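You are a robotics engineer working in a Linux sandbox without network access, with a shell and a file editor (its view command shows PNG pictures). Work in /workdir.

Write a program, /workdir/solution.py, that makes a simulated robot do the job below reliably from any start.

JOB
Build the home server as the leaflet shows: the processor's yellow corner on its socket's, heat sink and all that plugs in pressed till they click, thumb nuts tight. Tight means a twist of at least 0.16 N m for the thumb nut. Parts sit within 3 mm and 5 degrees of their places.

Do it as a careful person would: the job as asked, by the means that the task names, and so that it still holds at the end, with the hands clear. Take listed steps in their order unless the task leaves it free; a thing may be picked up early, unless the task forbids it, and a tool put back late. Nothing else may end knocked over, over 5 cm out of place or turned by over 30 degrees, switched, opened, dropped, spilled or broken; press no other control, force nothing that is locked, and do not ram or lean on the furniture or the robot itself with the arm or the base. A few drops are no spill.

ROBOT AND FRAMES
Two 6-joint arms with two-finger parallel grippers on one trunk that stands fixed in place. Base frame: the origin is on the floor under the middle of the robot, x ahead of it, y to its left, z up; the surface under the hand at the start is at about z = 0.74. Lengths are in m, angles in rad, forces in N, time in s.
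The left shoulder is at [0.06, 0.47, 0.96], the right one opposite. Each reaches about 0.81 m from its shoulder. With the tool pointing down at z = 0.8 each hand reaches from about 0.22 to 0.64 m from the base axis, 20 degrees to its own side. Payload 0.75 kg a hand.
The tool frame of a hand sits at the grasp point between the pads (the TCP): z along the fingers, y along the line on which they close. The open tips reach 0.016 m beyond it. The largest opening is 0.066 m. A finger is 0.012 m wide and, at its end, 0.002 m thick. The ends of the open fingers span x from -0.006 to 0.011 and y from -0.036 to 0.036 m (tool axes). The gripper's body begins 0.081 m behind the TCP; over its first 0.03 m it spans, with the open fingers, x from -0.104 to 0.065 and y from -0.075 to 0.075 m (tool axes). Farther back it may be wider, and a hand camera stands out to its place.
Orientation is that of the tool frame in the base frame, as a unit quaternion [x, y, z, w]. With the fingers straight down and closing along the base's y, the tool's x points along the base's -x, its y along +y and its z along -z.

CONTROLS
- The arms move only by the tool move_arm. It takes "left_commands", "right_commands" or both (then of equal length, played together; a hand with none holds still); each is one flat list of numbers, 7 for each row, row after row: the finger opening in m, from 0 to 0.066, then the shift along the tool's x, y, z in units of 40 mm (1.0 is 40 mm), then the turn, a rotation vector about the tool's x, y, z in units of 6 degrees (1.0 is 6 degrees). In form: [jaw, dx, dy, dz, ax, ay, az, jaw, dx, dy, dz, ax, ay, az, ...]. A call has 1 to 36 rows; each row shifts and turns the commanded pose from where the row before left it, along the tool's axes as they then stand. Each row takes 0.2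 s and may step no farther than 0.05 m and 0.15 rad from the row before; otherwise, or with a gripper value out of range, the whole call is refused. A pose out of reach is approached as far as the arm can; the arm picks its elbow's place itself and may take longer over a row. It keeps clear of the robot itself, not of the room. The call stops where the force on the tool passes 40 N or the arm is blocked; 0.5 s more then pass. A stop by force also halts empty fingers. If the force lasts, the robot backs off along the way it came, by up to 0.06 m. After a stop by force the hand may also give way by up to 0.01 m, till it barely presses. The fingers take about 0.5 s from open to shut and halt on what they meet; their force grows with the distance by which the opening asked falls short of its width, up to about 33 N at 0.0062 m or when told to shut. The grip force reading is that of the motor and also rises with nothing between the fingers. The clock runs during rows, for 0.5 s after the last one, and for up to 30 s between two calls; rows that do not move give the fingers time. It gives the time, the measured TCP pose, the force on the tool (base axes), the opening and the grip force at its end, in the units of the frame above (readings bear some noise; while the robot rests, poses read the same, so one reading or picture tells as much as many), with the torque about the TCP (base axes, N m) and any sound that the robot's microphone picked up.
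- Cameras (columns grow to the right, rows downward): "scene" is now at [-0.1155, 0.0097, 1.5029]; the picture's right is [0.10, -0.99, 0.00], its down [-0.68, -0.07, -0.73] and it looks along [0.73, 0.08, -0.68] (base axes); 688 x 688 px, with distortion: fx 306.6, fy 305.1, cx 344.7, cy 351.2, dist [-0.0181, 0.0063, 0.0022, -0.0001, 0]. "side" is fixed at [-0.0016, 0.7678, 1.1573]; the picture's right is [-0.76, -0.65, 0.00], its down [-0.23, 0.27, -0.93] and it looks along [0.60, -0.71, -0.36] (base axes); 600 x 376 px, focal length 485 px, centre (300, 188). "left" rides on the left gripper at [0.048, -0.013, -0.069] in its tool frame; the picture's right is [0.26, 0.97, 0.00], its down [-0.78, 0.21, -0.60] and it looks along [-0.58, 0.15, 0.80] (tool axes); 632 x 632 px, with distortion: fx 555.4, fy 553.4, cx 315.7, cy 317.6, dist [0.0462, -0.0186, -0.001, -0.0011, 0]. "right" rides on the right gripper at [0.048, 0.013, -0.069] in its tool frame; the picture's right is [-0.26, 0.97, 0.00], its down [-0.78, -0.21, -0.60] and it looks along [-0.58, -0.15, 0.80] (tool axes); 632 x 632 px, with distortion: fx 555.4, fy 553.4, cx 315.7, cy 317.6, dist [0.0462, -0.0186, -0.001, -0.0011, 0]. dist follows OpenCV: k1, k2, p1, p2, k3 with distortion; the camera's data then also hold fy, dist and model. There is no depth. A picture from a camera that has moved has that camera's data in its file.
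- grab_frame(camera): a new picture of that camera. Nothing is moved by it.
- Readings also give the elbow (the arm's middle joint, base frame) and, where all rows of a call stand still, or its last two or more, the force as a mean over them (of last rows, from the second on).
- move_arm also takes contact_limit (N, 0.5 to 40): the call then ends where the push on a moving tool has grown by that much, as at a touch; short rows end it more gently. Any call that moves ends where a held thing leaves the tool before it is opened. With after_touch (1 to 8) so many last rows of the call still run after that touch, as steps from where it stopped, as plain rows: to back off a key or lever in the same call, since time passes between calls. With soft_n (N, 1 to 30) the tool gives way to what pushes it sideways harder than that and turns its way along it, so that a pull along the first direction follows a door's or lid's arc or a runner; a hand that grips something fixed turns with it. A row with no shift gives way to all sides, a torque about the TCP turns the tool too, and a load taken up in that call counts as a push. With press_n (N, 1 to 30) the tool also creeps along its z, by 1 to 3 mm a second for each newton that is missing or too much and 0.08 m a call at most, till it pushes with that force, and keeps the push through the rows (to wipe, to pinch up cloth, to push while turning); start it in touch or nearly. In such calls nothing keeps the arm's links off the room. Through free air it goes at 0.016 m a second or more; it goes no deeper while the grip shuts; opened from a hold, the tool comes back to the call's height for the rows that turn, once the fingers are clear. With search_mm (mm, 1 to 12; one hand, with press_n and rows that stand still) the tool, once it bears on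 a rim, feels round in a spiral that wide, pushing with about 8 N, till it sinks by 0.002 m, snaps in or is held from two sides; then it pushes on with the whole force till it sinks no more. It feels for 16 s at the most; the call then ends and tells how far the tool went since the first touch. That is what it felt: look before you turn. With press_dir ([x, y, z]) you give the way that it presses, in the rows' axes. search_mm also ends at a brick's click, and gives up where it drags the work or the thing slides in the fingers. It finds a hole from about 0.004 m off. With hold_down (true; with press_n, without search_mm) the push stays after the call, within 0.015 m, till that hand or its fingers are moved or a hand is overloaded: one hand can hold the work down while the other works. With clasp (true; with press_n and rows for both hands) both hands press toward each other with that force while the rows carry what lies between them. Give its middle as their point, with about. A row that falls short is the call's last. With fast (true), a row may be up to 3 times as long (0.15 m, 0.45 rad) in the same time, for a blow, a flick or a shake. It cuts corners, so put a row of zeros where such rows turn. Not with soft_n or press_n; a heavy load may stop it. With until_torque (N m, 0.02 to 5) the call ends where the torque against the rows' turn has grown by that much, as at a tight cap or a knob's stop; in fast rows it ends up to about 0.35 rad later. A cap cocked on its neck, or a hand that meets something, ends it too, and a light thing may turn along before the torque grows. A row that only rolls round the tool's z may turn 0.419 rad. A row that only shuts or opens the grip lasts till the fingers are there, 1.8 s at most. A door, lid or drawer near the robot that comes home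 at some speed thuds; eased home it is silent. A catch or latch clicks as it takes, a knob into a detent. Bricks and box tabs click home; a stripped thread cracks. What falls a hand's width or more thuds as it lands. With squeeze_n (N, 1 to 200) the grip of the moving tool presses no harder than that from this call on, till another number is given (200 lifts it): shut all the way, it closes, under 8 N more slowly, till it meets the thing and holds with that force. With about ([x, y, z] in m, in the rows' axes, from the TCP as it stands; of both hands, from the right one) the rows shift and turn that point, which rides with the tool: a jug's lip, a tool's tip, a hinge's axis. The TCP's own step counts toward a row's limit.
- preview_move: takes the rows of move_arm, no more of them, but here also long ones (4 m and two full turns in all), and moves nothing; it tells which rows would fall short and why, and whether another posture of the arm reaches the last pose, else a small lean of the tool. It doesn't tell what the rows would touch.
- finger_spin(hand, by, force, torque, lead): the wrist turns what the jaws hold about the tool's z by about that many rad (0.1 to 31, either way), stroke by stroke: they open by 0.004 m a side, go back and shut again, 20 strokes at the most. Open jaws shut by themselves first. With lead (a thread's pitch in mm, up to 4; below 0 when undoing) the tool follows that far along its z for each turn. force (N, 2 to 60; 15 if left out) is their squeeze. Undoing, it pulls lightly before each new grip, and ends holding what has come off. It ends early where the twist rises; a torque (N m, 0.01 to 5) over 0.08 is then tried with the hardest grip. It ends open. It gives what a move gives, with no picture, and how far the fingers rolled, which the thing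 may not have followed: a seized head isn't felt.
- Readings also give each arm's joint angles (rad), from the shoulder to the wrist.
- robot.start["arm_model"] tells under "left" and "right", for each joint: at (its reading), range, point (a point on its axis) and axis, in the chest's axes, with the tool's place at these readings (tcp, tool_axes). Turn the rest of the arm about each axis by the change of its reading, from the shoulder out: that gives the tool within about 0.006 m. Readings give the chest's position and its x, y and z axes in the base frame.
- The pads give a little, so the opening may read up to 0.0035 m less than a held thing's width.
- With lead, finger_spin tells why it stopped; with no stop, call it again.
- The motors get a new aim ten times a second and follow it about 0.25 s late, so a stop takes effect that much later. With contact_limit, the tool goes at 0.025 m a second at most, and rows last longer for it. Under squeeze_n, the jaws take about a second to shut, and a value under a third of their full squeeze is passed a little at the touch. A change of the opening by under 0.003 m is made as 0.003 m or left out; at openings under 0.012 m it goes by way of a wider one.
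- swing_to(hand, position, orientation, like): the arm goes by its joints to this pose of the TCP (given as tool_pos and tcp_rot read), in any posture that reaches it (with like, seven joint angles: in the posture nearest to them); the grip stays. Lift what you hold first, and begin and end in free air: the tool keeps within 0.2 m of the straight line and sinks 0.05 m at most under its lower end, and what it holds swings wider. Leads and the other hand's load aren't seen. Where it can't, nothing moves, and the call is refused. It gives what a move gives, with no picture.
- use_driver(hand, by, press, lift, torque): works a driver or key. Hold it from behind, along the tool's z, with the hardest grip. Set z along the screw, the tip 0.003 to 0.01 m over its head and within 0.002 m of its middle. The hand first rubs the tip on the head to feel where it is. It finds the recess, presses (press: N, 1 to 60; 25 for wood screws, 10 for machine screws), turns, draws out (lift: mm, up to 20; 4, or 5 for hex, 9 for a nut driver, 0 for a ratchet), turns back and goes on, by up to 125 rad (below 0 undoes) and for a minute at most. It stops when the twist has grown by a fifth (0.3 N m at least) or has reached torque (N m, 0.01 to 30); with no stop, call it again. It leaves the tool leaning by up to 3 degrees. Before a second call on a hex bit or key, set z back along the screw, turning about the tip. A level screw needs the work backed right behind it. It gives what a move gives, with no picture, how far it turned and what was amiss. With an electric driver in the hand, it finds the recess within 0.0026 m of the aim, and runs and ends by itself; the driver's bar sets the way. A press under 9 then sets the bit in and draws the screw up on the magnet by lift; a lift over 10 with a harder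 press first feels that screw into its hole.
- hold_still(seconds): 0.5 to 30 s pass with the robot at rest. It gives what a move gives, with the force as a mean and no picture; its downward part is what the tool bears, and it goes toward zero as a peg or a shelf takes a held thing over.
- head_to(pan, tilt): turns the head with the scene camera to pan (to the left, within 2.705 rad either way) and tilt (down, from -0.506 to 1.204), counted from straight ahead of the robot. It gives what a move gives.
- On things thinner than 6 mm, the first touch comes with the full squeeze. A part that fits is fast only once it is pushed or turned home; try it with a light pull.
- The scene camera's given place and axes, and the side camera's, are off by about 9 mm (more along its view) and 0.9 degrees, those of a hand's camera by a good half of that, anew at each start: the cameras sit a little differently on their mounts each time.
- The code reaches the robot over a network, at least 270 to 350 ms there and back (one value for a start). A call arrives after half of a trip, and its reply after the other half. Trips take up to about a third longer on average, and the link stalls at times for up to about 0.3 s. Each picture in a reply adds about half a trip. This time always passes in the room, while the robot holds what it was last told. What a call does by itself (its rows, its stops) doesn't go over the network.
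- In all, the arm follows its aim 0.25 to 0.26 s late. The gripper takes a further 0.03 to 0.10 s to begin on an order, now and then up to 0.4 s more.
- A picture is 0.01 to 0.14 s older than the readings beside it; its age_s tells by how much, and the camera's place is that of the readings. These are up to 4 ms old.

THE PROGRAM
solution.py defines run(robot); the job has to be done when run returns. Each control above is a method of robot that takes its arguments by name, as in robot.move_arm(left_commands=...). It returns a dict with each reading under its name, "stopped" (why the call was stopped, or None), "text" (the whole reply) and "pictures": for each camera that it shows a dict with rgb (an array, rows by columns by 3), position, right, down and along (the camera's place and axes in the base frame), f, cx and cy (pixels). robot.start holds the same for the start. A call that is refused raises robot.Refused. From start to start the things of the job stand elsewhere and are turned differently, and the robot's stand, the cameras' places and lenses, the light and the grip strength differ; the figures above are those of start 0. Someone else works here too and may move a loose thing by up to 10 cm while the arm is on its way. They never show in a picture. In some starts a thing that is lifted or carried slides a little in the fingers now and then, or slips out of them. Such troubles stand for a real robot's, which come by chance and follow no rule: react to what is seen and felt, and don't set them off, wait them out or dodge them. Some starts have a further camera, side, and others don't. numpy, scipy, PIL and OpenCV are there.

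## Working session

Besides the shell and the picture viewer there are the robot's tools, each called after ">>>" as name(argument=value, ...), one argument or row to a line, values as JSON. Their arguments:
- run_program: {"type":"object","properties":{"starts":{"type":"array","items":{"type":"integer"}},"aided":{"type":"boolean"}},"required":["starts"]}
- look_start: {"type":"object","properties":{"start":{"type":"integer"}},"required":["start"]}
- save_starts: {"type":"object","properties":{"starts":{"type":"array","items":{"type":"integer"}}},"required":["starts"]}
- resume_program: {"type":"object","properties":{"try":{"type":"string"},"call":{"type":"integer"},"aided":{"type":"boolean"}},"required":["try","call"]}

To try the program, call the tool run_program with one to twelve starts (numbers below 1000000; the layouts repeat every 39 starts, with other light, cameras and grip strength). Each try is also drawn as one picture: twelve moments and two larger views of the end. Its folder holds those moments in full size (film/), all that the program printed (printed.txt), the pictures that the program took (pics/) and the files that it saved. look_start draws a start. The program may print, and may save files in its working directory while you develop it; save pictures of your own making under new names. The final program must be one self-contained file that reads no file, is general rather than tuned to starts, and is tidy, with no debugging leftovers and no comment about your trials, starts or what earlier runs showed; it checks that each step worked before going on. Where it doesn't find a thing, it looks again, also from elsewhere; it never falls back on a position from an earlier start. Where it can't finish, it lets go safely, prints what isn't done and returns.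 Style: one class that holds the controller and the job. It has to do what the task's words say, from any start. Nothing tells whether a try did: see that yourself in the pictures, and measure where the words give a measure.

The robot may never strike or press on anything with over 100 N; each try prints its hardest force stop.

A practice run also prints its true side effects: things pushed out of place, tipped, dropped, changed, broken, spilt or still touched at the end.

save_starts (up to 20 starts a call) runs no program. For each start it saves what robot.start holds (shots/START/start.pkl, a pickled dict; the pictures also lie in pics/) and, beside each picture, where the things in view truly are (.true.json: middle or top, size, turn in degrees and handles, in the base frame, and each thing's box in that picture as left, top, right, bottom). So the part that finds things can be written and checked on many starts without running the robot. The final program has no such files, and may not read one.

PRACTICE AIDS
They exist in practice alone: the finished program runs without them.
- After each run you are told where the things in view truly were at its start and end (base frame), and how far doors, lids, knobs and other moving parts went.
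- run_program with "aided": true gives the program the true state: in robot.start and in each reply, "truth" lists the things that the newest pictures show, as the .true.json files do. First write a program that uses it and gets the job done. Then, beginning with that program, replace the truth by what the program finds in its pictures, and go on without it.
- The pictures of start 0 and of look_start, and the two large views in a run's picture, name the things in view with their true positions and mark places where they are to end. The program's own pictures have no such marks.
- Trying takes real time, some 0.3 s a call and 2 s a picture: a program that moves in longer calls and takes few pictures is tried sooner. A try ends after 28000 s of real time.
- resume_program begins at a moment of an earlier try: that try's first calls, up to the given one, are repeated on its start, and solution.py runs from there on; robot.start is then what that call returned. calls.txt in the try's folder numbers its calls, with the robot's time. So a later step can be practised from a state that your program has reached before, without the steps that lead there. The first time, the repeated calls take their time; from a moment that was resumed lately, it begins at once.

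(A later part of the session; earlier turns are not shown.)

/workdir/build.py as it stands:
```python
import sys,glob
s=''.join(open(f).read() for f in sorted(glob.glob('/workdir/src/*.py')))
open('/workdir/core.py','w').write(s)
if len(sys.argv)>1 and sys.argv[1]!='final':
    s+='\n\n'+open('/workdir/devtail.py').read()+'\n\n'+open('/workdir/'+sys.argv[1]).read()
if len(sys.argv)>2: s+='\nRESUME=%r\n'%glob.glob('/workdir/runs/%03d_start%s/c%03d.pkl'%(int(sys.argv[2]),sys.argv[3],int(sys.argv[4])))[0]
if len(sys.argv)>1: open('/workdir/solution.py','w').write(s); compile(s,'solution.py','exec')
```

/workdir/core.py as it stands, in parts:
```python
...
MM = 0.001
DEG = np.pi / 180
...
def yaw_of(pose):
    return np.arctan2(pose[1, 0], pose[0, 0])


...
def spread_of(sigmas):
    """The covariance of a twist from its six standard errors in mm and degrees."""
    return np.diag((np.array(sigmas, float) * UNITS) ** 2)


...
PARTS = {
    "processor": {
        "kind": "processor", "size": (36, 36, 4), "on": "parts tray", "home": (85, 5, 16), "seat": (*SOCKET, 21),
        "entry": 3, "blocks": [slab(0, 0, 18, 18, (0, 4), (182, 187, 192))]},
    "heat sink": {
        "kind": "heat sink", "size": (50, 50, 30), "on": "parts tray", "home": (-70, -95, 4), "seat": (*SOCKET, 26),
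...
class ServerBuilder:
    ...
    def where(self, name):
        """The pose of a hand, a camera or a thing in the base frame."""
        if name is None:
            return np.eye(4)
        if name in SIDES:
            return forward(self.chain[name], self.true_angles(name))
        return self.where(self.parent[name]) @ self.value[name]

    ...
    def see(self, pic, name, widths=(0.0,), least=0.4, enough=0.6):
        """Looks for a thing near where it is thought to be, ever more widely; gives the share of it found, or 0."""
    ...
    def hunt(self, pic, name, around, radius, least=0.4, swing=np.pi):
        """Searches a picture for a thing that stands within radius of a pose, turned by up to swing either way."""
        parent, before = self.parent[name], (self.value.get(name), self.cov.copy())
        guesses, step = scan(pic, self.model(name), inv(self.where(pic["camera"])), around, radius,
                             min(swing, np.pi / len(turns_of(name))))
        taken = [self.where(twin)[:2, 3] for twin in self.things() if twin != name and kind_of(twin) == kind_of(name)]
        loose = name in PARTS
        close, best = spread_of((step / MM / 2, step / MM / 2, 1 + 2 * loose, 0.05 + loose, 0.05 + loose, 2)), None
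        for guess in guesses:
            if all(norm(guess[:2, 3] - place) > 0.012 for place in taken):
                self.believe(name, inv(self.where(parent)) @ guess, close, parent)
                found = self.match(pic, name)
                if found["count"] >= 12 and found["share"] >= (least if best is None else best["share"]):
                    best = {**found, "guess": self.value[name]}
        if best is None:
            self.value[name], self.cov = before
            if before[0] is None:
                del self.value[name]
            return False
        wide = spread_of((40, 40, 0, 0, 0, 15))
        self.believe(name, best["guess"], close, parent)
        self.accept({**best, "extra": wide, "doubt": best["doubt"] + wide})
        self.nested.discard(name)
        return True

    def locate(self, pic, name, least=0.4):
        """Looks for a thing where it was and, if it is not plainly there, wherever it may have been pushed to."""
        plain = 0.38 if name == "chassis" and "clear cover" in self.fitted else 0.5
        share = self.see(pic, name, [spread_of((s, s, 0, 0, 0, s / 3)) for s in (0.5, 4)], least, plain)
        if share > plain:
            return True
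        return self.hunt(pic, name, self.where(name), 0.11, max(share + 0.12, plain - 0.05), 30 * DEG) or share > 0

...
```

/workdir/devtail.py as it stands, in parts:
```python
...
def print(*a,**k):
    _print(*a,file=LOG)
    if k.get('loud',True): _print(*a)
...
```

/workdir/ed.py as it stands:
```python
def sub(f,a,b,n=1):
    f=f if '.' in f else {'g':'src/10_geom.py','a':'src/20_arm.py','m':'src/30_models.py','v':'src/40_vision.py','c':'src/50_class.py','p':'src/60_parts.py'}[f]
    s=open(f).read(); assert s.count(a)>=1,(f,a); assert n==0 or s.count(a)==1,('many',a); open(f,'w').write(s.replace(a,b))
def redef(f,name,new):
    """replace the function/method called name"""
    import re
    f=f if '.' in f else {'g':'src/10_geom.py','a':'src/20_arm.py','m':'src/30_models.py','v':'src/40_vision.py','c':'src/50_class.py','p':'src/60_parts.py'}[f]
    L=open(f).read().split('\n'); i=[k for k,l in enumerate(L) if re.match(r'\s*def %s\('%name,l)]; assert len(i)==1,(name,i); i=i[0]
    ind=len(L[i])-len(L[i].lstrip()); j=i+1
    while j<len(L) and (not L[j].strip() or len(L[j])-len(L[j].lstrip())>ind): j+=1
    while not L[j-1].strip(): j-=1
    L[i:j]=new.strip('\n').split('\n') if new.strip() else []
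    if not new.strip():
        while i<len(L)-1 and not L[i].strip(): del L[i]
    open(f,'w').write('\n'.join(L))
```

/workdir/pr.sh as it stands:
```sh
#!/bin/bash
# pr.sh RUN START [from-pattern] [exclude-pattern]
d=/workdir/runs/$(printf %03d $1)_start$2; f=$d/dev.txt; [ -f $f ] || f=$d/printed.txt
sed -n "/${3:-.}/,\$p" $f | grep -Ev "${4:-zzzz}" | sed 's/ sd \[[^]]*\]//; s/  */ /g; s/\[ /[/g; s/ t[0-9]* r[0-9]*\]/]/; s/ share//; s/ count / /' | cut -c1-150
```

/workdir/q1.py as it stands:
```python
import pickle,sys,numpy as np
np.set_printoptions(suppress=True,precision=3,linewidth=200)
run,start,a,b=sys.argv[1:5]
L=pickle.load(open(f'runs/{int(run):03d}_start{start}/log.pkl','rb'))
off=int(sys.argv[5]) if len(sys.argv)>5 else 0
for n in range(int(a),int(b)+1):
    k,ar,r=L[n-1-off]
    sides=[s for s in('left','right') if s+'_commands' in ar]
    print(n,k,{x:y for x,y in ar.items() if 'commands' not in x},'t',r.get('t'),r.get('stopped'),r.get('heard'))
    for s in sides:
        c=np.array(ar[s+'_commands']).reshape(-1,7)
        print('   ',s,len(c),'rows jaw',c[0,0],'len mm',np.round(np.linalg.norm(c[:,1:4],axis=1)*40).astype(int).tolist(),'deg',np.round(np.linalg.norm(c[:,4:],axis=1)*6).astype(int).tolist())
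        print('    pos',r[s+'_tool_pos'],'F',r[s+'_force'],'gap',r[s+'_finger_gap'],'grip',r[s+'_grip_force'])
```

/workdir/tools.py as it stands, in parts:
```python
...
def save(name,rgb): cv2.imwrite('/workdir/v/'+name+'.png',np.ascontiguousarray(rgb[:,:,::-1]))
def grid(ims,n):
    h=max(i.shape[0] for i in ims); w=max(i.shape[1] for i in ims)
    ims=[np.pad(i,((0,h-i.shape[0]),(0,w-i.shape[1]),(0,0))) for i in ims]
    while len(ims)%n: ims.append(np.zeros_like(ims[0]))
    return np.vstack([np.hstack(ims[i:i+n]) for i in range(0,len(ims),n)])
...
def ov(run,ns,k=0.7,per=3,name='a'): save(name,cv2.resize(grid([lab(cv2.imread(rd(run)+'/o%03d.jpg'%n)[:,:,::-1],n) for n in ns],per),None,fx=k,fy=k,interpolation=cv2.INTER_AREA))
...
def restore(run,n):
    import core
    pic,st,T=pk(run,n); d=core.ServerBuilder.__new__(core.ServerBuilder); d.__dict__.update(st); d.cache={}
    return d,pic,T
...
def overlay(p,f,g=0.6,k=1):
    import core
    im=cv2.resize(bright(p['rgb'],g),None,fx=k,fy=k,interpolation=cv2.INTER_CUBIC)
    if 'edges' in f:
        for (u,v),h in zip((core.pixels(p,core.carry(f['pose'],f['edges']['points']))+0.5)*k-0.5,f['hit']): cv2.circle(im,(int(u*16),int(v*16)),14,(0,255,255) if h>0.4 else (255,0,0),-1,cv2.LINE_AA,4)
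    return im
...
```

```bash
cd /workdir; ./pr.sh 37 102 "MARK install far right thumb" "roll jaw 37| pic .* chassis|settle|bear" | cut -c1-120 | head -150
```

```text
[603] MARK install far right thumb nut
[604] GRIP left far right thumb nut merit 0.94 [0.0 0.0 19.0] tilt 0
[606] pic 129 left parts tray 0.69 159 move [-1.6 -2.1 -0.5 -0.0 0.1 0.1]
[606] pic 129 left far right thumb nut 0.63 59 move [0.0 0.0 -0.0 -0.0 0.0 -0.0]
[618] pic 130 left far right thumb nut 0.70 47 move [-0.5 -0.3 0.1 -0.3 0.2 -0.0]
[624] GRIP right far right thumb nut merit 0.75 [0.0 0.0 19.0] tilt 0
[626] pic 131 right far right thumb nut 0.86 81 move [0.1 0.3 0.2 0.0 -0.0 0.8]
[640] pic 133 right far right thumb nut 0.85 55 move [-0.7 -0.0 1.8 -0.3 0.2 -0.1]
[640] pic 133 right far right thumb nut 0.86 56 move [-0.4 -0.0 2.1 -0.1 -0.0 0.5]
[644] pic 134 right far right thumb nut 0.85 55 move [0.1 -0.0 0.1 -0.0 -0.0 -0.0]
[644] pic 134 right far right thumb nut 0.85 55 move [0.3 -0.1 0.4 -0.0 -0.3 -0.0]
[655] pic 135 right far right thumb nut 0.88 57 move [0.1 -0.0 0.2 -0.0 -0.1 -0.0]
[655] pic 135 right far right thumb nut 0.88 57 move [0.1 -0.1 0.2 -0.0 -0.1 -0.0]
[661] pic 136 right far right thumb nut 0.87 56 move [0.0 -0.0 0.0 -0.0 -0.1 -0.0]
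[661] pic 136 right far right thumb nut 0.87 56 move [0.1 -0.0 0.1 -0.0 -0.3 -0.0]
[667] MARK screw far right thumb nut
[673] roll jaw 0 to 2.80 q6 2.791 Mz 0.17 gap 22.8 
[676] roll jaw 0 to 2.80 q6 2.787 Mz 0.11 gap 22.9 
[678] roll jaw 0 to 2.80 q6 2.791 Mz 0.13 gap 22.9 
[685] roll jaw 0 to 2.80 q6 2.786 Mz 0.13 gap 22.9 
[687] roll jaw 0 to 2.80 q6 2.789 Mz 0.11 gap 23.4 
[690] roll jaw 0 to 2.80 q6 2.789 Mz 0.14 gap 23.6 
 !call 694 move_arm stopped in row 30 (right hand): the torque grew by the amount asked; the commanded pose is now the m
[694] roll jaw 0 to 2.80 q6 1.936 Mz -0.33 gap 23.8 stop
[708] roll jaw 0 to 0.00 q6 -0.031 Mz 0.56 gap 22.9 
[708] TWIST 0.47 far right thumb nut
[711] pic 138 left far right thumb nut 0.60 61 move [0.2 0.0 -0.8 0.3 -0.1 -0.2]
[711] SITS far right thumb nut True [0.1 0.0 -0.7 0.3 -0.1 -0.2]
[711] MARK install near right thumb nut
[712] GRIP left near right thumb nut merit 0.94 [0.0 0.0 19.0] tilt 0
[714] pic 139 left parts tray 0.68 109 move [-0.5 -0.2 -0.2 0.1 -0.0 0.1]
[714] pic 139 left near right thumb nut 0.57 54 move [-0.0 0.0 -0.1 -0.0 0.0 -0.0]
[714] pic 139 left near right thumb nut 0.58 54 move [-0.0 0.0 -0.1 -0.0 0.0 0.0]
[723] pic 140 left near right thumb nut 0.76 51 move [-0.6 -0.5 -0.5 -0.4 0.2 -0.3]
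[729] GRIP right near right thumb nut merit 0.95 [0.0 0.0 19.0] tilt 0
[731] pic 141 right near right thumb nut 0.92 86 move [-0.3 -0.5 0.1 0.1 0.3 -4.0]
[744] pic 143 right near right thumb nut 0.81 52 move [0.7 0.0 -0.5 0.1 -0.3 0.0]
[744] pic 143 right near right thumb nut 0.87 56 move [0.8 -0.0 -0.3 0.1 -0.4 -0.1]
[750] pic 144 right near right thumb nut 0.84 54 move [0.0 -0.0 0.0 -0.0 -0.0 -0.0]
[750] pic 144 right near right thumb nut 0.88 56 move [0.1 -0.0 0.1 -0.0 -0.0 -0.0]
[756] MARK screw near right thumb nut
[760] roll jaw 0 to 2.80 q6 2.766 Mz 0.17 gap 22.9 
[764] roll jaw 0 to 2.80 q6 2.772 Mz 0.19 gap 22.8 
[769] roll jaw 0 to 2.80 q6 2.766 Mz 0.12 gap 22.9 
[773] roll jaw 0 to 2.80 q6 2.770 Mz 0.10 gap 22.9 
[775] roll jaw 0 to 2.80 q6 2.772 Mz 0.12 gap 22.9 
[777] roll jaw 0 to 2.80 q6 2.772 Mz 0.15 gap 22.9 
 !call 780 move_arm stopped in row 31 (right hand): the torque grew by the amount asked; the commanded pose is now the m
[780] roll jaw 0 to 2.80 q6 2.012 Mz -0.29 gap 22.9 stop
[787] roll jaw 0 to 0.00 q6 -0.049 Mz 0.24 gap 23.4 
[787] TWIST 0.12 near right thumb nut
[798] roll jaw 0 to 0.17 q6 0.115 Mz 0.48 gap 22.9 
[798] TWIST 0.35 near right thumb nut
[801] pic 147 left near right thumb nut 0.60 60 move [0.4 -0.0 -0.6 0.0 -0.6 0.7]
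[801] pic 147 left near right thumb nut 0.56 57 move [1.6 0.7 -0.2 2.1 -4.1 -0.2]
[801] SITS near right thumb nut True [0.3 -0.0 -0.5 0.0 -0.6 0.7]
[801] MARK install near left thumb nut
[802] GRIP left near left thumb nut merit 0.94 [0.0 0.0 19.0] tilt 0
[804] pic 148 left parts tray 0.63 93 move [0.3 -0.3 -0.5 -0.0 -0.0 -0.2]
[804] pic 148 left near left thumb nut 0.62 59 move [-0.0 0.1 -0.0 -0.0 0.0 -0.0]
[813] pic 150 left near left thumb nut 0.70 49 move [-0.8 -1.1 0.2 -0.5 0.1 1.0]
[813] pic 150 left near left thumb nut 0.70 47 move [-0.7 -0.8 0.0 -0.2 0.1 0.4]
[816] pic 151 left near left thumb nut 0.71 49 move [-0.0 0.1 -0.0 0.1 -0.0 0.0]
[816] pic 151 left near left thumb nut 0.70 49 move [0.1 0.2 -0.2 0.4 -0.2 0.0]
[824] MARK screw near left thumb nut
[828] roll jaw 0 to 2.80 q6 -2.782 Mz 0.19 gap 23.6 
[832] roll jaw 0 to 2.80 q6 -2.775 Mz 0.15 gap 22.8 
[834] roll jaw 0 to 2.80 q6 -2.777 Mz 0.10 gap 22.8 
[837] roll jaw 0 to 2.80 q6 -2.779 Mz 0.09 gap 22.9 
[839] roll jaw 0 to 2.80 q6 -2.789 Mz 0.12 gap 22.9 
[844] roll jaw 0 to 2.80 q6 -2.782 Mz 0.16 gap 23.1 
 !call 847 move_arm stopped in row 32 (left hand): the torque grew by the amount asked; the commanded pose is now the me
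[847] roll jaw 0 to 2.80 q6 -2.208 Mz -0.32 gap 23.7 stop
[854] roll jaw 0 to 0.00 q6 0.044 Mz 0.25 gap 23.6 
[854] TWIST 0.13 near left thumb nut
[863] roll jaw 0 to 0.17 q6 -0.131 Mz 0.34 gap 22.9 
[863] TWIST 0.18 near left thumb nut
[874] roll jaw 0 to 0.34 q6 -0.288 Mz 0.57 gap 23.2 
[874] TWIST 0.45 near left thumb nut
[877] pic 155 right near left thumb nut 0.72 73 move [-0.1 -0.2 -0.1 0.1 -0.2 -0.0]
[877] SITS near left thumb nut True [-0.0 -0.1 -0.1 0.1 -0.2 -0.0]
[877] MARK install far left thumb nut
[878] GRIP left far left thumb nut merit 0.94 [0.0 0.0 19.0] tilt 0
[880] pic 156 left parts tray 0.62 105 move [-0.5 -0.2 -0.6 0.0 -0.0 0.3]
[880] pic 156 left far left thumb nut 0.56 53 move [-0.1 0.1 -0.0 -0.0 0.0 -0.0]
[880] pic 156 left far left thumb nut 0.56 53 move [-0.1 0.0 0.1 -0.3 0.0 -5.1]
[895] pic 158 left far left thumb nut 0.78 53 move [-0.3 -0.1 -0.2 -0.5 0.2 -0.5]
[895] pic 158 left far left thumb nut 0.80 55 move [-0.3 -0.3 -0.1 -0.9 0.4 0.3]
[899] pic 159 left far left thumb nut 0.80 55 move [-0.0 -0.0 0.0 -0.1 -0.0 0.0]
[899] pic 159 left far left thumb nut 0.78 53 move [-0.0 -0.1 0.0 -0.4 0.0 -0.1]
[905] MARK screw far left thumb nut
[908] roll jaw 0 to 2.80 q6 -2.765 Mz 0.11 gap 22.8 
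[910] roll jaw 0 to 2.80 q6 -2.761 Mz 0.10 gap 22.9 
[916] roll jaw 0 to 2.80 q6 -2.763 Mz 0.11 gap 0.0 
[923] roll jaw 0 to 0.00 q6 0.031 Mz 0.09 gap 0.0 
Trouble: the far left thumb nut is not on its post
[923] REGROUP far left thumb nut
[923] MARK regroup
[932] HUNT 162 chassis False 
[935] pic 163 left far left thumb nut 0.92 101 move [-0.1 0.4 -3.1 0.2 0.6 0.1]
[935] MARK install far left thumb nut
[935] MARK shove chassis
[936] HOLD chassis 7 of 7 left [-102.2 82.0 62.2] tilt 40 right [102.0 -82.2 62.2] tilt 40 goal [396.0 86.0] -90.0
[947] haul left pull [0. 0.] F [-8.5 5.6 3.3] gap 13.7 at [502.8 85.0 792.3]
[947] haul right pull [0. 0.] F [-5.2 -10.8 4.1] gap 13.7 at [313.6 -89.5 793.7]
[948] haul left pull [-3.1 3.9] F [18.7 -13.9 -11.8] gap 13.7 at [499.9 92.4 792.6]
[948] haul right pull [2.3 4.2] F [-10.7 -23. 13.3] gap 13.7 at [314.9 -86.7 793.3]
[949] haul left pull [-4.3 5.6] F [17. -13.2 -10.6] gap 13.8 at [493.9 112.9 792.6]
[949] haul right pull [3.8 7.8] F [-9.8 -23.1 9.8] gap 13.7 at [318.0 -75.2 792.6]
[950] haul left pull [-4.6 6.1] F [16.9 -11.8 -8.6] gap 13.8 at [490.0 132.7 793.0]
[950] haul right pull [4.1 9.8] F [-8.7 -25.5 8.7] gap 13.7 at [319.3 -60.4 792.1]
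[951] haul left pull [-4.7 6. ] F [14.8 -10.1 -8.2] gap 13.8 at [486.6 151.3 792.9]
[951] haul right pull [3.6 10.4] F [-6.3 -27.8 7.8] gap 13.7 at [319.4 -45.1 791.9]
[952] haul left pull [-5.1 6.2] F [12.9 -9.7 -8.7] gap 13.8 at [483.0 167.4 793.1]
[952] haul right pull [3.3 10.5] F [-4.1 -26.9 5.5] gap 13.5 at [318.4 -31.3 791.7]
[962] POS chassis [396.8 86.3 740.2] yaw -91.0 tilt 0.1
[963] GRIP left far left thumb nut merit 0.94 [0.0 0.0 19.0] tilt 0
[965] pic 167 left far left thumb nut 0.89 84 move [0.4 0.0 -0.0 0.0 -0.1 -0.0]
[974] MARK screw far left thumb nut
[979] roll jaw 0 to 2.80 q6 -2.763 Mz 0.09 gap 23.8 
[983] roll jaw 0 to 2.80 q6 -2.766 Mz 0.13 gap 23.8 
[989] roll jaw 0 to 2.80 q6 -2.766 Mz 0.12 gap 22.8 
[993] roll jaw 0 to 2.80 q6 -2.765 Mz 0.16 gap 22.8 
 !call 996 move_arm stopped in row 15 (left hand): the torque grew by the amount asked; the commanded pose is now the me
[996] roll jaw 0 to 2.80 q6 0.668 Mz -0.34 gap 22.9 stop
[1004] roll jaw 0 to 0.00 q6 0.066 Mz 0.51 gap 22.9 
[1004] TWIST 0.43 far left thumb nut
[1007] pic 169 right far left thumb nut 0.56 57 move [-0.4 0.1 -0.8 0.1 -0.0 0.0]
[1007] pic 169 right far left thumb nut 0.58 59 move [-1.7 0.4 -1.5 0.6 -0.7 -0.6]
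[1007] SITS far left thumb nut True [-0.3 0.1 -0.7 0.1 -0.0 0.0]
[1007] MARK tidy
[1007] MARK shove cover tray
[1009] HOLD cover tray 11 of 11 right [128.2 13.0 22.0] tilt 0 goal [489.6 -193.9] -93.7
[1011] pic 170 right cover tray 0.84 11 move [-0.6 2.2 0.1 -0.1 -0.1 0.2]
[1019] haul right pull [0. 0.] F [3.3 0.9 -0.8] gap 3.6 at [396.7 -388.0 755.5]
[1020] haul right pull [0.5 -0.2] F [-7.9 -4.3 1.7] gap 3.6 at [396.2 -370.4 755.5]
[1021] haul right pull [1.1 -0.2] F [-6.5 -4.6 2.7] gap 3.6 at [397.1 -354.8 755.4]
[1022] haul right pull [1.3 -0.2] F [-8.2 -4.1 2.5] gap 3.6 at [398.6 -338.0 755.2]
[1023] haul right pull [1.4 0.4] F [-8.8 -5.9 5.4] gap 3.6 at [400.7 -324.2 755.5]
[1024] haul right pull [1.5 -0.5] F [-10.3 -3.5 5.8] gap 3.6 at [414.8 -317.7 755.3]
[1025] haul right pull [1.7 -1.1] F [-9.8 -0.9 4.8] gap 3.6 at [430.6 -318.6 755.2]
[1026] haul right pull [1.5 -1.5] F [-12.3 -1.7 7.5] gap 3.6 at [447.5 -320.1 755.0]
[1027] haul right pull [1.5 -1.7] F [-12.9 -1.7 8.1] gap 3.6 at [462.7 -320.4 755.0]
[1028] haul right pull [1.1 -2. ] F [-12.7 -2.8 7.6] gap 3.6 at [479.4 -320.7 754.9]
[1034] pic 171 scene cover tray 0.75 183 move [-3.7 -4.3 -0.3 -0.1 0.0 -0.3]
[1034] POS cover tray [489.2 -187.7 740.9] yaw -93.6 tilt 0.1
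The server is built.
[1035] end {'move_arm': 1263, 'grab_frame': 161} cpu 230
```

View /workdir/runs/037_start102/film.png

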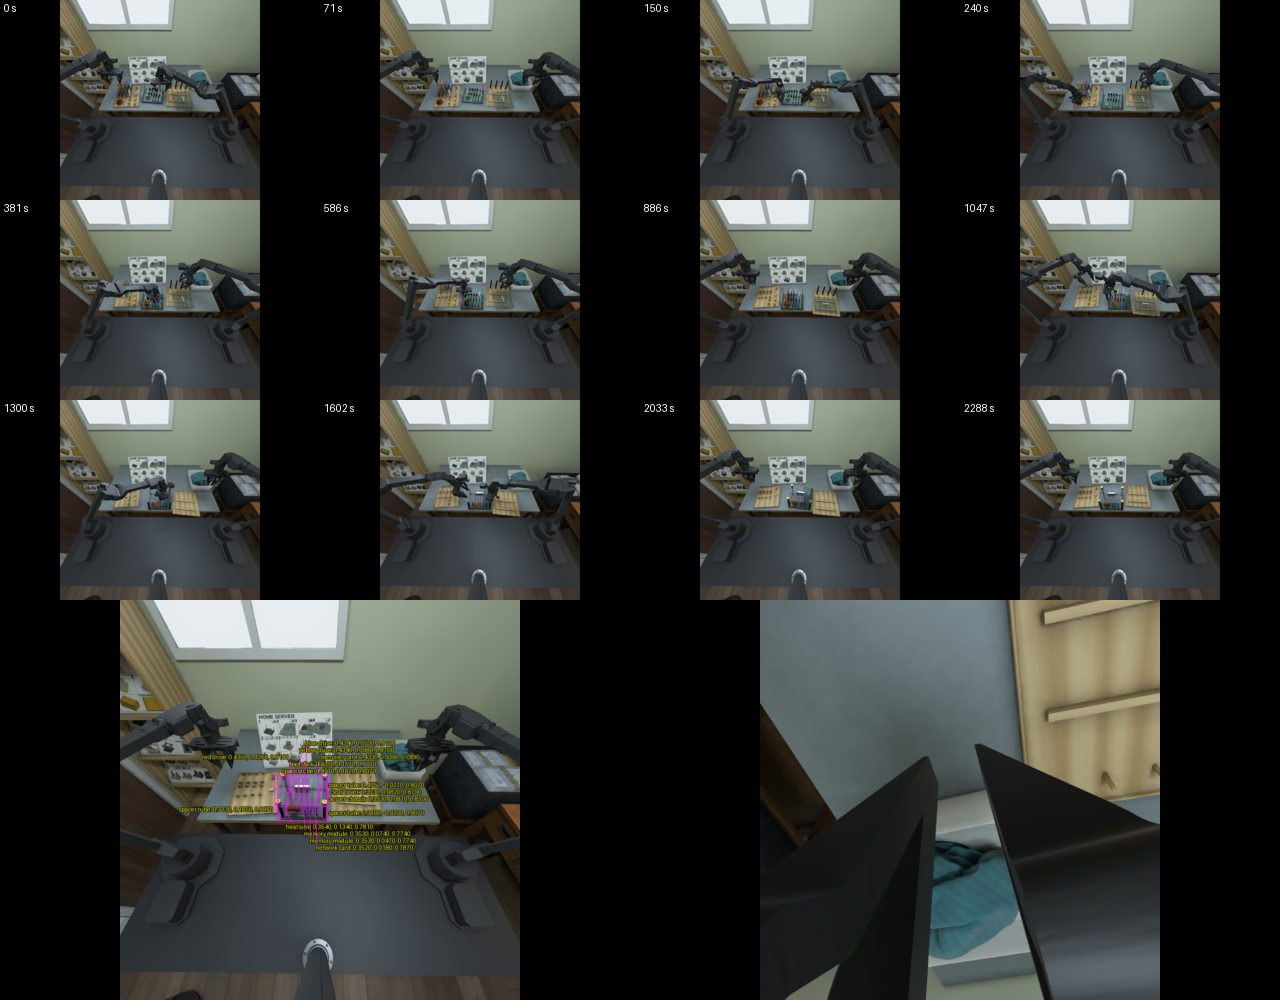

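```bash
cd /workdir && grep "POS chassis\|MARK install" runs/037_start102/dev.txt | cut -c1-90; ./pr.sh 37 102 "MARK screw far left thumb" | sed -n '1,/MARK shove/p' | cut -c1-130;  python3 q1.py 37 102 909 917 | cut -c1-200; ./pr.sh 37 106 "pic 11" | grep "cover\|HUNT" | cut -c1-120
```

```text
[35 t109 r79] POS chassis [472.1  85.1 739.4] yaw -94.4 tilt 0.0
[35 t109 r79] MARK install processor
[63 t177 r114] POS chassis [395.2  85.5 739.5] yaw -90.0 tilt 0.0
[83 t217 r142] MARK install heat sink
[108 t270 r177] MARK install first memory module
[138 t330 r219] MARK install second memory module
[167 t390 r263] MARK install controller card
[213 t471 r324] MARK install network card
[243 t529 r365] MARK install boot stick
[274 t592 r403] MARK install grey drive
[303 t647 r439] MARK install blue drive
[337 t708 r482] MARK install yellow drive
[368 t764 r518] MARK install red drive
[392 t810 r547] MARK install far left spacer tube
[456 t943 r629] POS chassis [397.2   8.6 740.3] yaw -89.8 tilt 0.1
[485 t1003 r669] MARK install near left spacer tube
[516 t1078 r712] MARK install far right spacer tube
[545 t1137 r748] MARK install near right spacer tube
[573 t1203 r792] MARK install clear cover
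[603 t1265 r835] MARK install far right thumb nut
[711 t1508 r1010] MARK install near right thumb nut
[801 t1729 r1181] MARK install near left thumb nut
[877 t1912 r1336] MARK install far left thumb nut
[935 t2053 r1440] MARK install far left thumb nut
[962 t2120 r1513] POS chassis [396.8  86.3 740.2] yaw -91.0 tilt 0.1
[905] MARK screw far left thumb nut
[906] roll jaw 37 to -2.80 q6 2.815 Mz -0.12 gap 36.6 
[907] settle 1 [0.1 1.2 -5.4 0.6 1.6 -0.0] -> [0.5 -0.2 -1.4 0.1 1.3 -0.2]
[908] roll jaw 0 to 2.80 q6 -2.765 Mz 0.11 gap 22.8 
[909] roll jaw 37 to -2.80 q6 2.812 Mz -0.07 gap 36.7 
[909] settle 0 [0.8 -0.1 1.5 -0.2 1.2 -0.0] -> [0.8 -0.1 1.5 -0.2 1.2 -0.0]
[910] roll jaw 0 to 2.80 q6 -2.761 Mz 0.10 gap 22.9 
[911] roll jaw 37 to -2.80 q6 2.806 Mz -0.11 gap 36.4 
[915] settle 4 [-4.6 -11.1 3.0 -1.2 1.0 0.0] -> [0.6 1.1 0.3 -0.0 0.2 -0.1]
[916] roll jaw 0 to 2.80 q6 -2.763 Mz 0.11 gap 0.0 
[918] pic 160 right chassis 0.13 25 move [3.3 1.8 -0.0 -0.0 0.1 -0.9]
[919] settle 1 [0.5 0.8 2.2 -0.0 0.1 -0.0] -> [1.1 -0.4 1.1 -0.4 -0.0 0.1]
[920] roll jaw 37 to -0.54 q6 0.552 Mz -0.15 gap 37.0 
[921] settle 1 [4.7 -0.3 1.2 -0.3 0.2 -0.0] -> [0.9 -0.8 -0.8 -0.9 0.8 -0.3]
[922] roll jaw 37 to -0.34 q6 0.374 Mz 0.12 gap 37.0 
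[923] roll jaw 0 to 0.00 q6 0.031 Mz 0.09 gap 0.0 
Trouble: the far left thumb nut is not on its post
[923] REGROUP far left thumb nut
[923] MARK regroup
[930] pic 161 scene chassis 0.24 165 move [4.4 9.6 0.5 0.3 -0.1 -0.3]
[930] pic 161 scene chassis 0.48 324 move [11.4 8.7 0.4 0.1 -0.1 -8.0]
[932] pic 162 left chassis 0.48 245 move [3.3 4.3 -0.2 -0.1 0.0 -0.6]
[932] pic 162 left chassis 0.49 256 move [3.3 4.3 -0.2 -0.0 0.1 -0.5]
[932] pic 162 left chassis 0.49 259 move [-0.0 -0.0 0.1 0.0 0.0 0.0]
[932] pic 162 left chassis 0.05 20 move [-12.3 0.3 0.7 -0.1 0.0 -2.4]
[932] pic 162 left chassis 0.07 28 move [9.3 -1.1 0.5 -0.1 -0.1 0.6]
[932] pic 162 left chassis 0.07 27 move [-11.6 -4.0 1.5 0.0 -0.1 3.1]
[932] HUNT 162 chassis False 
[935] pic 163 left chassis 0.61 239 move [0.5 0.5 0.1 -0.0 -0.0 0.2]
[935] pic 163 left far left thumb nut 0.92 101 move [-0.1 0.4 -3.1 0.2 0.6 0.1]
[935] MARK install far left thumb nut
[935] MARK shove chassis
909 move_arm {} t 1985.5 None None
    left 15 rows jaw 0.037 len mm [0, 0, 0, 0, 0, 0, 0, 0, 0, 0, 0, 0, 0, 0, 0] deg [0, 23, 23, 23, 23, 23, 23, 23, 23, 23, 23, 23, 23, 23, 23]
    pos [0.4767, 0.1069, 0.8901] F [2.6, -1.4, 1.8] gap 0.0367 grip 0.2
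910 move_arm {'until_torque': 0.15} t 1990.8 None None
    left 15 rows jaw 0.0 len mm [0, 0, 0, 0, 0, 0, 0, 0, 0, 0, 0, 0, 0, 0, 0] deg [0, 23, 23, 23, 23, 23, 23, 23, 23, 23, 23, 23, 23, 23, 23]
    pos [0.4765, 0.106, 0.8895] F [-4.8, 3.6, 0.8] gap 0.0229 grip 32.5
911 move_arm {} t 1994.8 None None
    left 15 rows jaw 0.037 len mm [0, 0, 0, 0, 0, 0, 0, 0, 0, 0, 0, 0, 0, 0, 0] deg [0, 23, 23, 23, 23, 23, 23, 23, 23, 23, 23, 23, 23, 23, 23]
    pos [0.4822, 0.1178, 0.8884] F [-13.6, 13.4, -1.3] gap 0.0364 grip 0.0
912 move_arm {} t 1996.2 None None
    left 3 rows jaw 0.037 len mm [10, 0, 0] deg [3, 0, 0]
    pos [0.4769, 0.1047, 0.8911] F [10.0, -9.0, -1.5] gap 0.0369 grip 0.2
913 move_arm {} t 1997.7 None None
    left 3 rows jaw 0.037 len mm [3, 0, 0] deg [1, 0, 0]
    pos [0.4773, 0.1078, 0.8893] F [9.8, -8.6, -2.3] gap 0.0369 grip 0.1
914 move_arm {} t 1999.1 None None
    left 3 rows jaw 0.037 len mm [11, 0, 0] deg [2, 0, 0]
    pos [0.4787, 0.1099, 0.8913] F [-11.2, 10.2, -0.8] gap 0.0369 grip 0.1
915 move_arm {} t 2000.5 None None
    left 3 rows jaw 0.037 len mm [3, 0, 0] deg [0, 0, 0]
    pos [0.477, 0.1056, 0.8914] F [-3.9, 3.9, 0.1] gap 0.0369 grip 0.0
916 move_arm {'until_torque': 0.15} t 2006.9 None None
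    left 15 rows jaw 0.0 len mm [0, 0, 0, 0, 0, 0, 0, 0, 0, 0, 0, 0, 0, 0, 0] deg [0, 23, 23, 23, 23, 23, 23, 23, 23, 23, 23, 23, 23, 23, 23]
    pos [0.4775, 0.1051, 0.8896] F [0.7, -0.2, 0.6] gap 0.0 grip 26.1
917 move_arm {} t 2008.1 None None
    left 1 rows jaw 0.037 len mm [0] deg [0]
    pos [0.4766, 0.1053, 0.8895] F [-3.4, 3.6, -0.5] gap 0.037 grip 0.0
[35] pic 12 right cover tray 0.87 289 move [0.2 -0.0 0.3 0.0 0.0 -0.0]
[35] pic 12 right clear cover 0.03 16 move [-0.8 0.6 0.0 0.1 -0.0 -0.0]
[35] pic 12 right clear cover 0.19 110 move [-6.9 13.0 -0.1 0.0 0.3 0.1]
[35] pic 12 right clear cover 0.34 208 move [-2.2 -0.4 -5.9 2.7 0.2 2.4]
[35] pic 12 right clear cover 0.40 250 move [1.8 -3.1 -5.4 2.1 1.4 3.2]
[35] pic 12 right clear cover 0.14 56 move [-14.1 -1.3 5.6 -0.4 -2.0 -0.2]
[35] pic 12 right clear cover 0.15 64 move [-1.0 0.2 -6.6 -0.6 -2.5 -0.0]
[35] HUNT 12 clear cover False 
[37] pic 13 right cover tray 0.91 193 move [-0.2 0.2 0.1 0.0 0.0 0.0]
[37] pic 13 right clear cover 0.23 119 move [2.3 3.0 -0.7 -0.1 -0.4 0.4]
[37] pic 13 right clear cover 0.38 197 move [-3.0 -9.2 0.0 -0.0 -0.3 0.0]
[37] pic 13 right clear cover 0.34 121 move [0.2 -8.1 -1.7 -1.1 -0.5 0.7]
[37] pic 13 right clear cover 0.17 100 move [-1.6 2.8 -4.4 -0.9 2.3 -0.0]
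[37] pic 13 right clear cover 0.31 198 move [6.7 1.0 -5.4 0.4 -2.2 0.6]
[37] pic 13 right clear cover 0.19 99 move [-2.4 -9.6 -9.7 -2.9 1.3 1.6]
[37] HUNT 13 clear cover False 
[39] pic 14 right cover tray 0.84 265 move [-0.7 1.4 0.6 0.1 0.1 0.0]
[39] pic 14 right clear cover 0.15 82 move [-0.8 0.3 -0.1 -0.1 0.1 -0.0]
[39] pic 14 right clear cover 0.14 73 move [-0.8 8.5 -0.6 -0.3 0.1 -4.1]
[39] pic 14 right clear cover 0.40 207 move [9.4 2.7 -7.1 -1.5 -0.8 -0.1]
[39] pic 14 right clear cover 0.26 146 move [4.0 -3.1 -1.8 -4.7 1.9 2.4]
[39] pic 14 right clear cover 0.31 182 move [-7.8 -6.9 -4.3 2.8 -1.2 -0.6]
[39] pic 14 right clear cover 0.28 99 move [-3.3 -1.6 -1.8 0.8 1.0 3.1]
[39] HUNT 14 clear cover False 
Stopped: the clear cover is not to be found. Not done: processor, heat sink, first memory module, second memory module, 
```

```bash
cd /workdir && python3 -c "
from tools import *
ov((37,106),[1,12,13,14],0.8,2); ov((37,102),[157,160,161,162,163,164],0.65,3,'b')"
```

```text
(no output)
```

View /workdir/v/a.png

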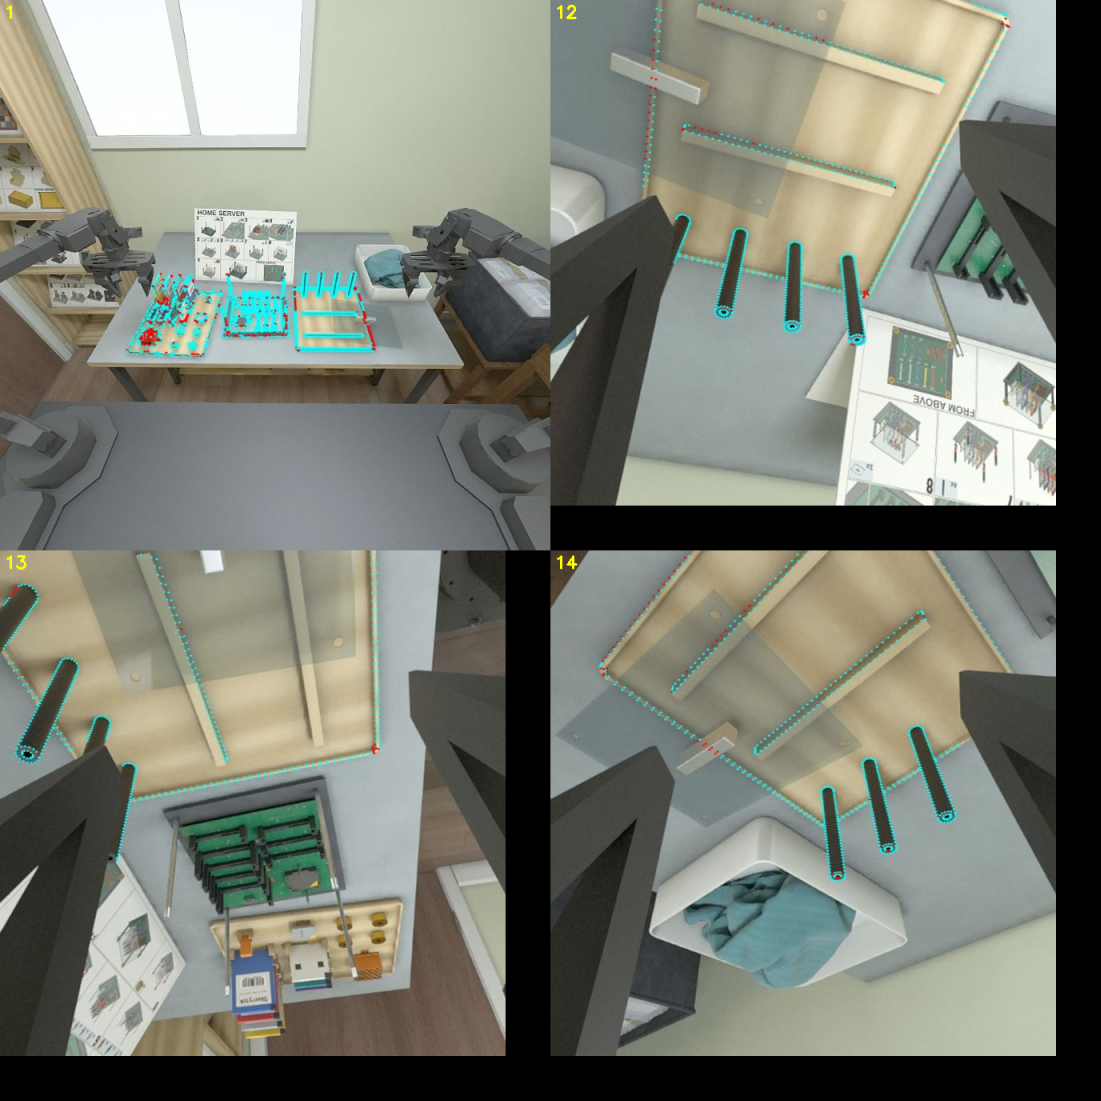

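View /workdir/v/b.png

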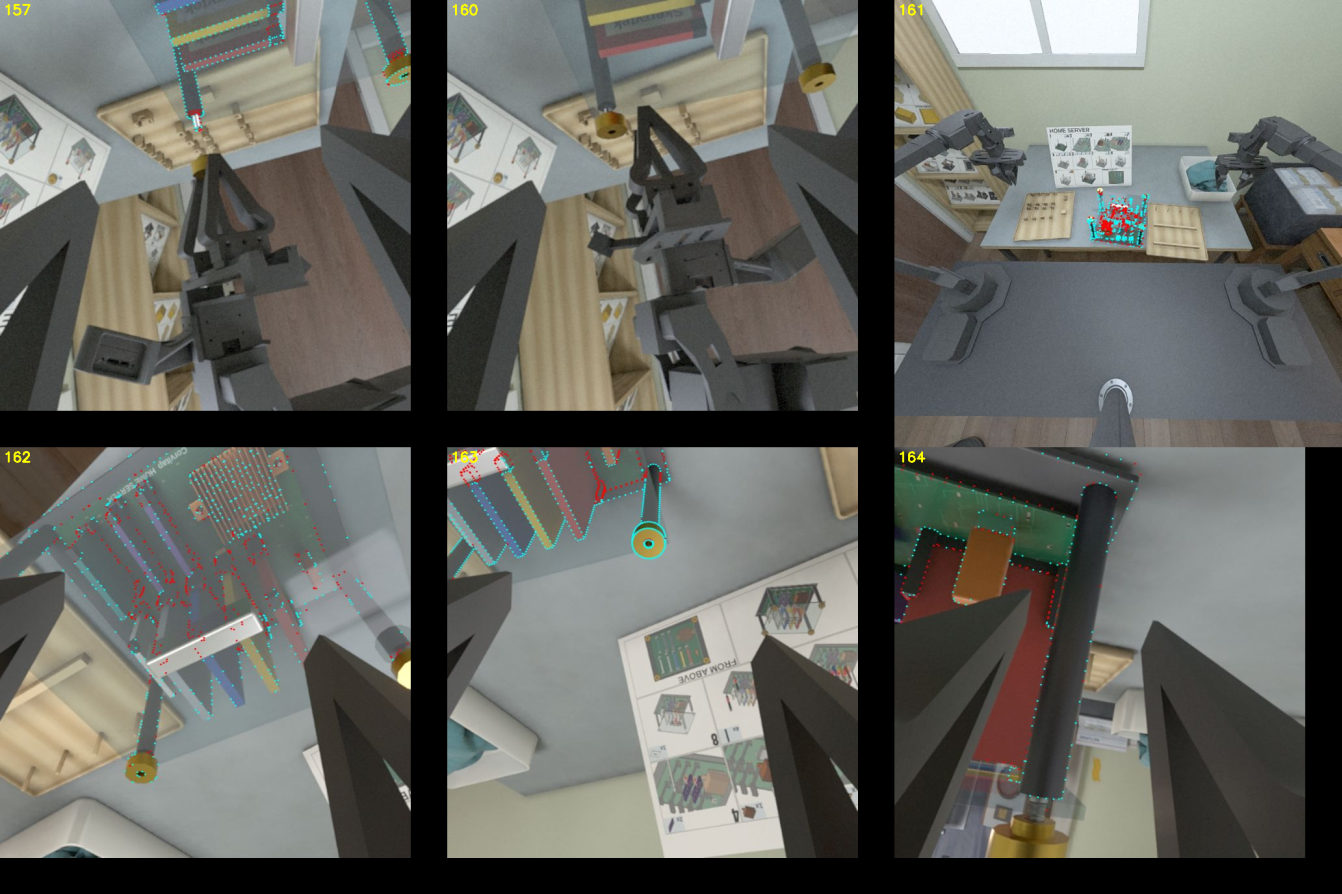

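```bash
cd /workdir && python3 - <<'E'
from ed import *
sub('c','''        loose = name in PARTS
        close, best = spread_of((step / MM / 2, step / MM / 2, 1 + 2 * loose, 0.05 + loose, 0.05 + loose, 2)), None
''','''        height, lean = (5, 4) if name == "clear cover" else (3, 1) if name in PARTS else (1, 0.05)
        close, best = spread_of((step / MM / 2, step / MM / 2, height, lean, lean, 2)), None
''')
E
python3 build.py; cat > q4.py <<'E'
import sys,time,core
from tools import *
from core import *
np.set_printoptions(suppress=True,precision=1,linewidth=200)
ims=[]
for run,n in [((37,106),12),((37,106),13),((37,106),14),((37,102),12),((32,27),12),((32,6),12)]:
    d,pic,T=restore(run,n); t=time.time()
    d.locate(pic,'cover tray',0.3)
    old=d.match; L=[]
    def m(pic,name,extra=0.0):
        f=old(pic,name,extra); L.append('%.2f'%f['share']); m.f=f; return f
    d.match=m
    r=d.hunt(pic,'clear cover',d.where('clear cover'),0.14,0.4)
    if r:
        d.see(pic,'clear cover',(0.0,spread_of((2,2,6,5,5,1))),enough=1)
        W=d.where('clear cover'); f=old(pic,'clear cover'); ims.append(overlay(pic,f))
        print(run,n,L,W[:3,3]*1e3,yaw_of(W)/DEG,np.arccos(W[2,2])/DEG,'%.1fs'%(time.time()-t))
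    else: print(run,n,L,'none')
save('a',cv2.resize(grid(ims,3),None,fx=0.65,fy=0.65,interpolation=cv2.INTER_AREA))
E
python3 q4.py
```

```text
(37, 106) 12 ['0.38', '0.39', '0.33', '0.20'] none
(37, 106) 13 ['0.34', '0.32', '0.14', '0.23'] none
(37, 106) 14 ['0.40', '0.21', '0.25', '0.20'] none
(37, 102) 12 ['0.65', '0.65', '0.30', '0.65', '0.66', '0.65'] [ 423.  -229.5  758.7] -172.92105569647035 0.2583755208129938 3.3s
(32, 27) 12 ['0.68', '0.66', '0.35', '0.41', '0.68', '0.68'] [ 459.  -443.2  759.1] -176.91303558225718 0.2797194626128 3.7s
(32, 6) 12 ['0.36', '0.31', '0.83', '0.46', '0.83', '0.83'] [ 454.  -339.5  757.1] -89.22954291206776 0.2956124832467386 3.3s
```

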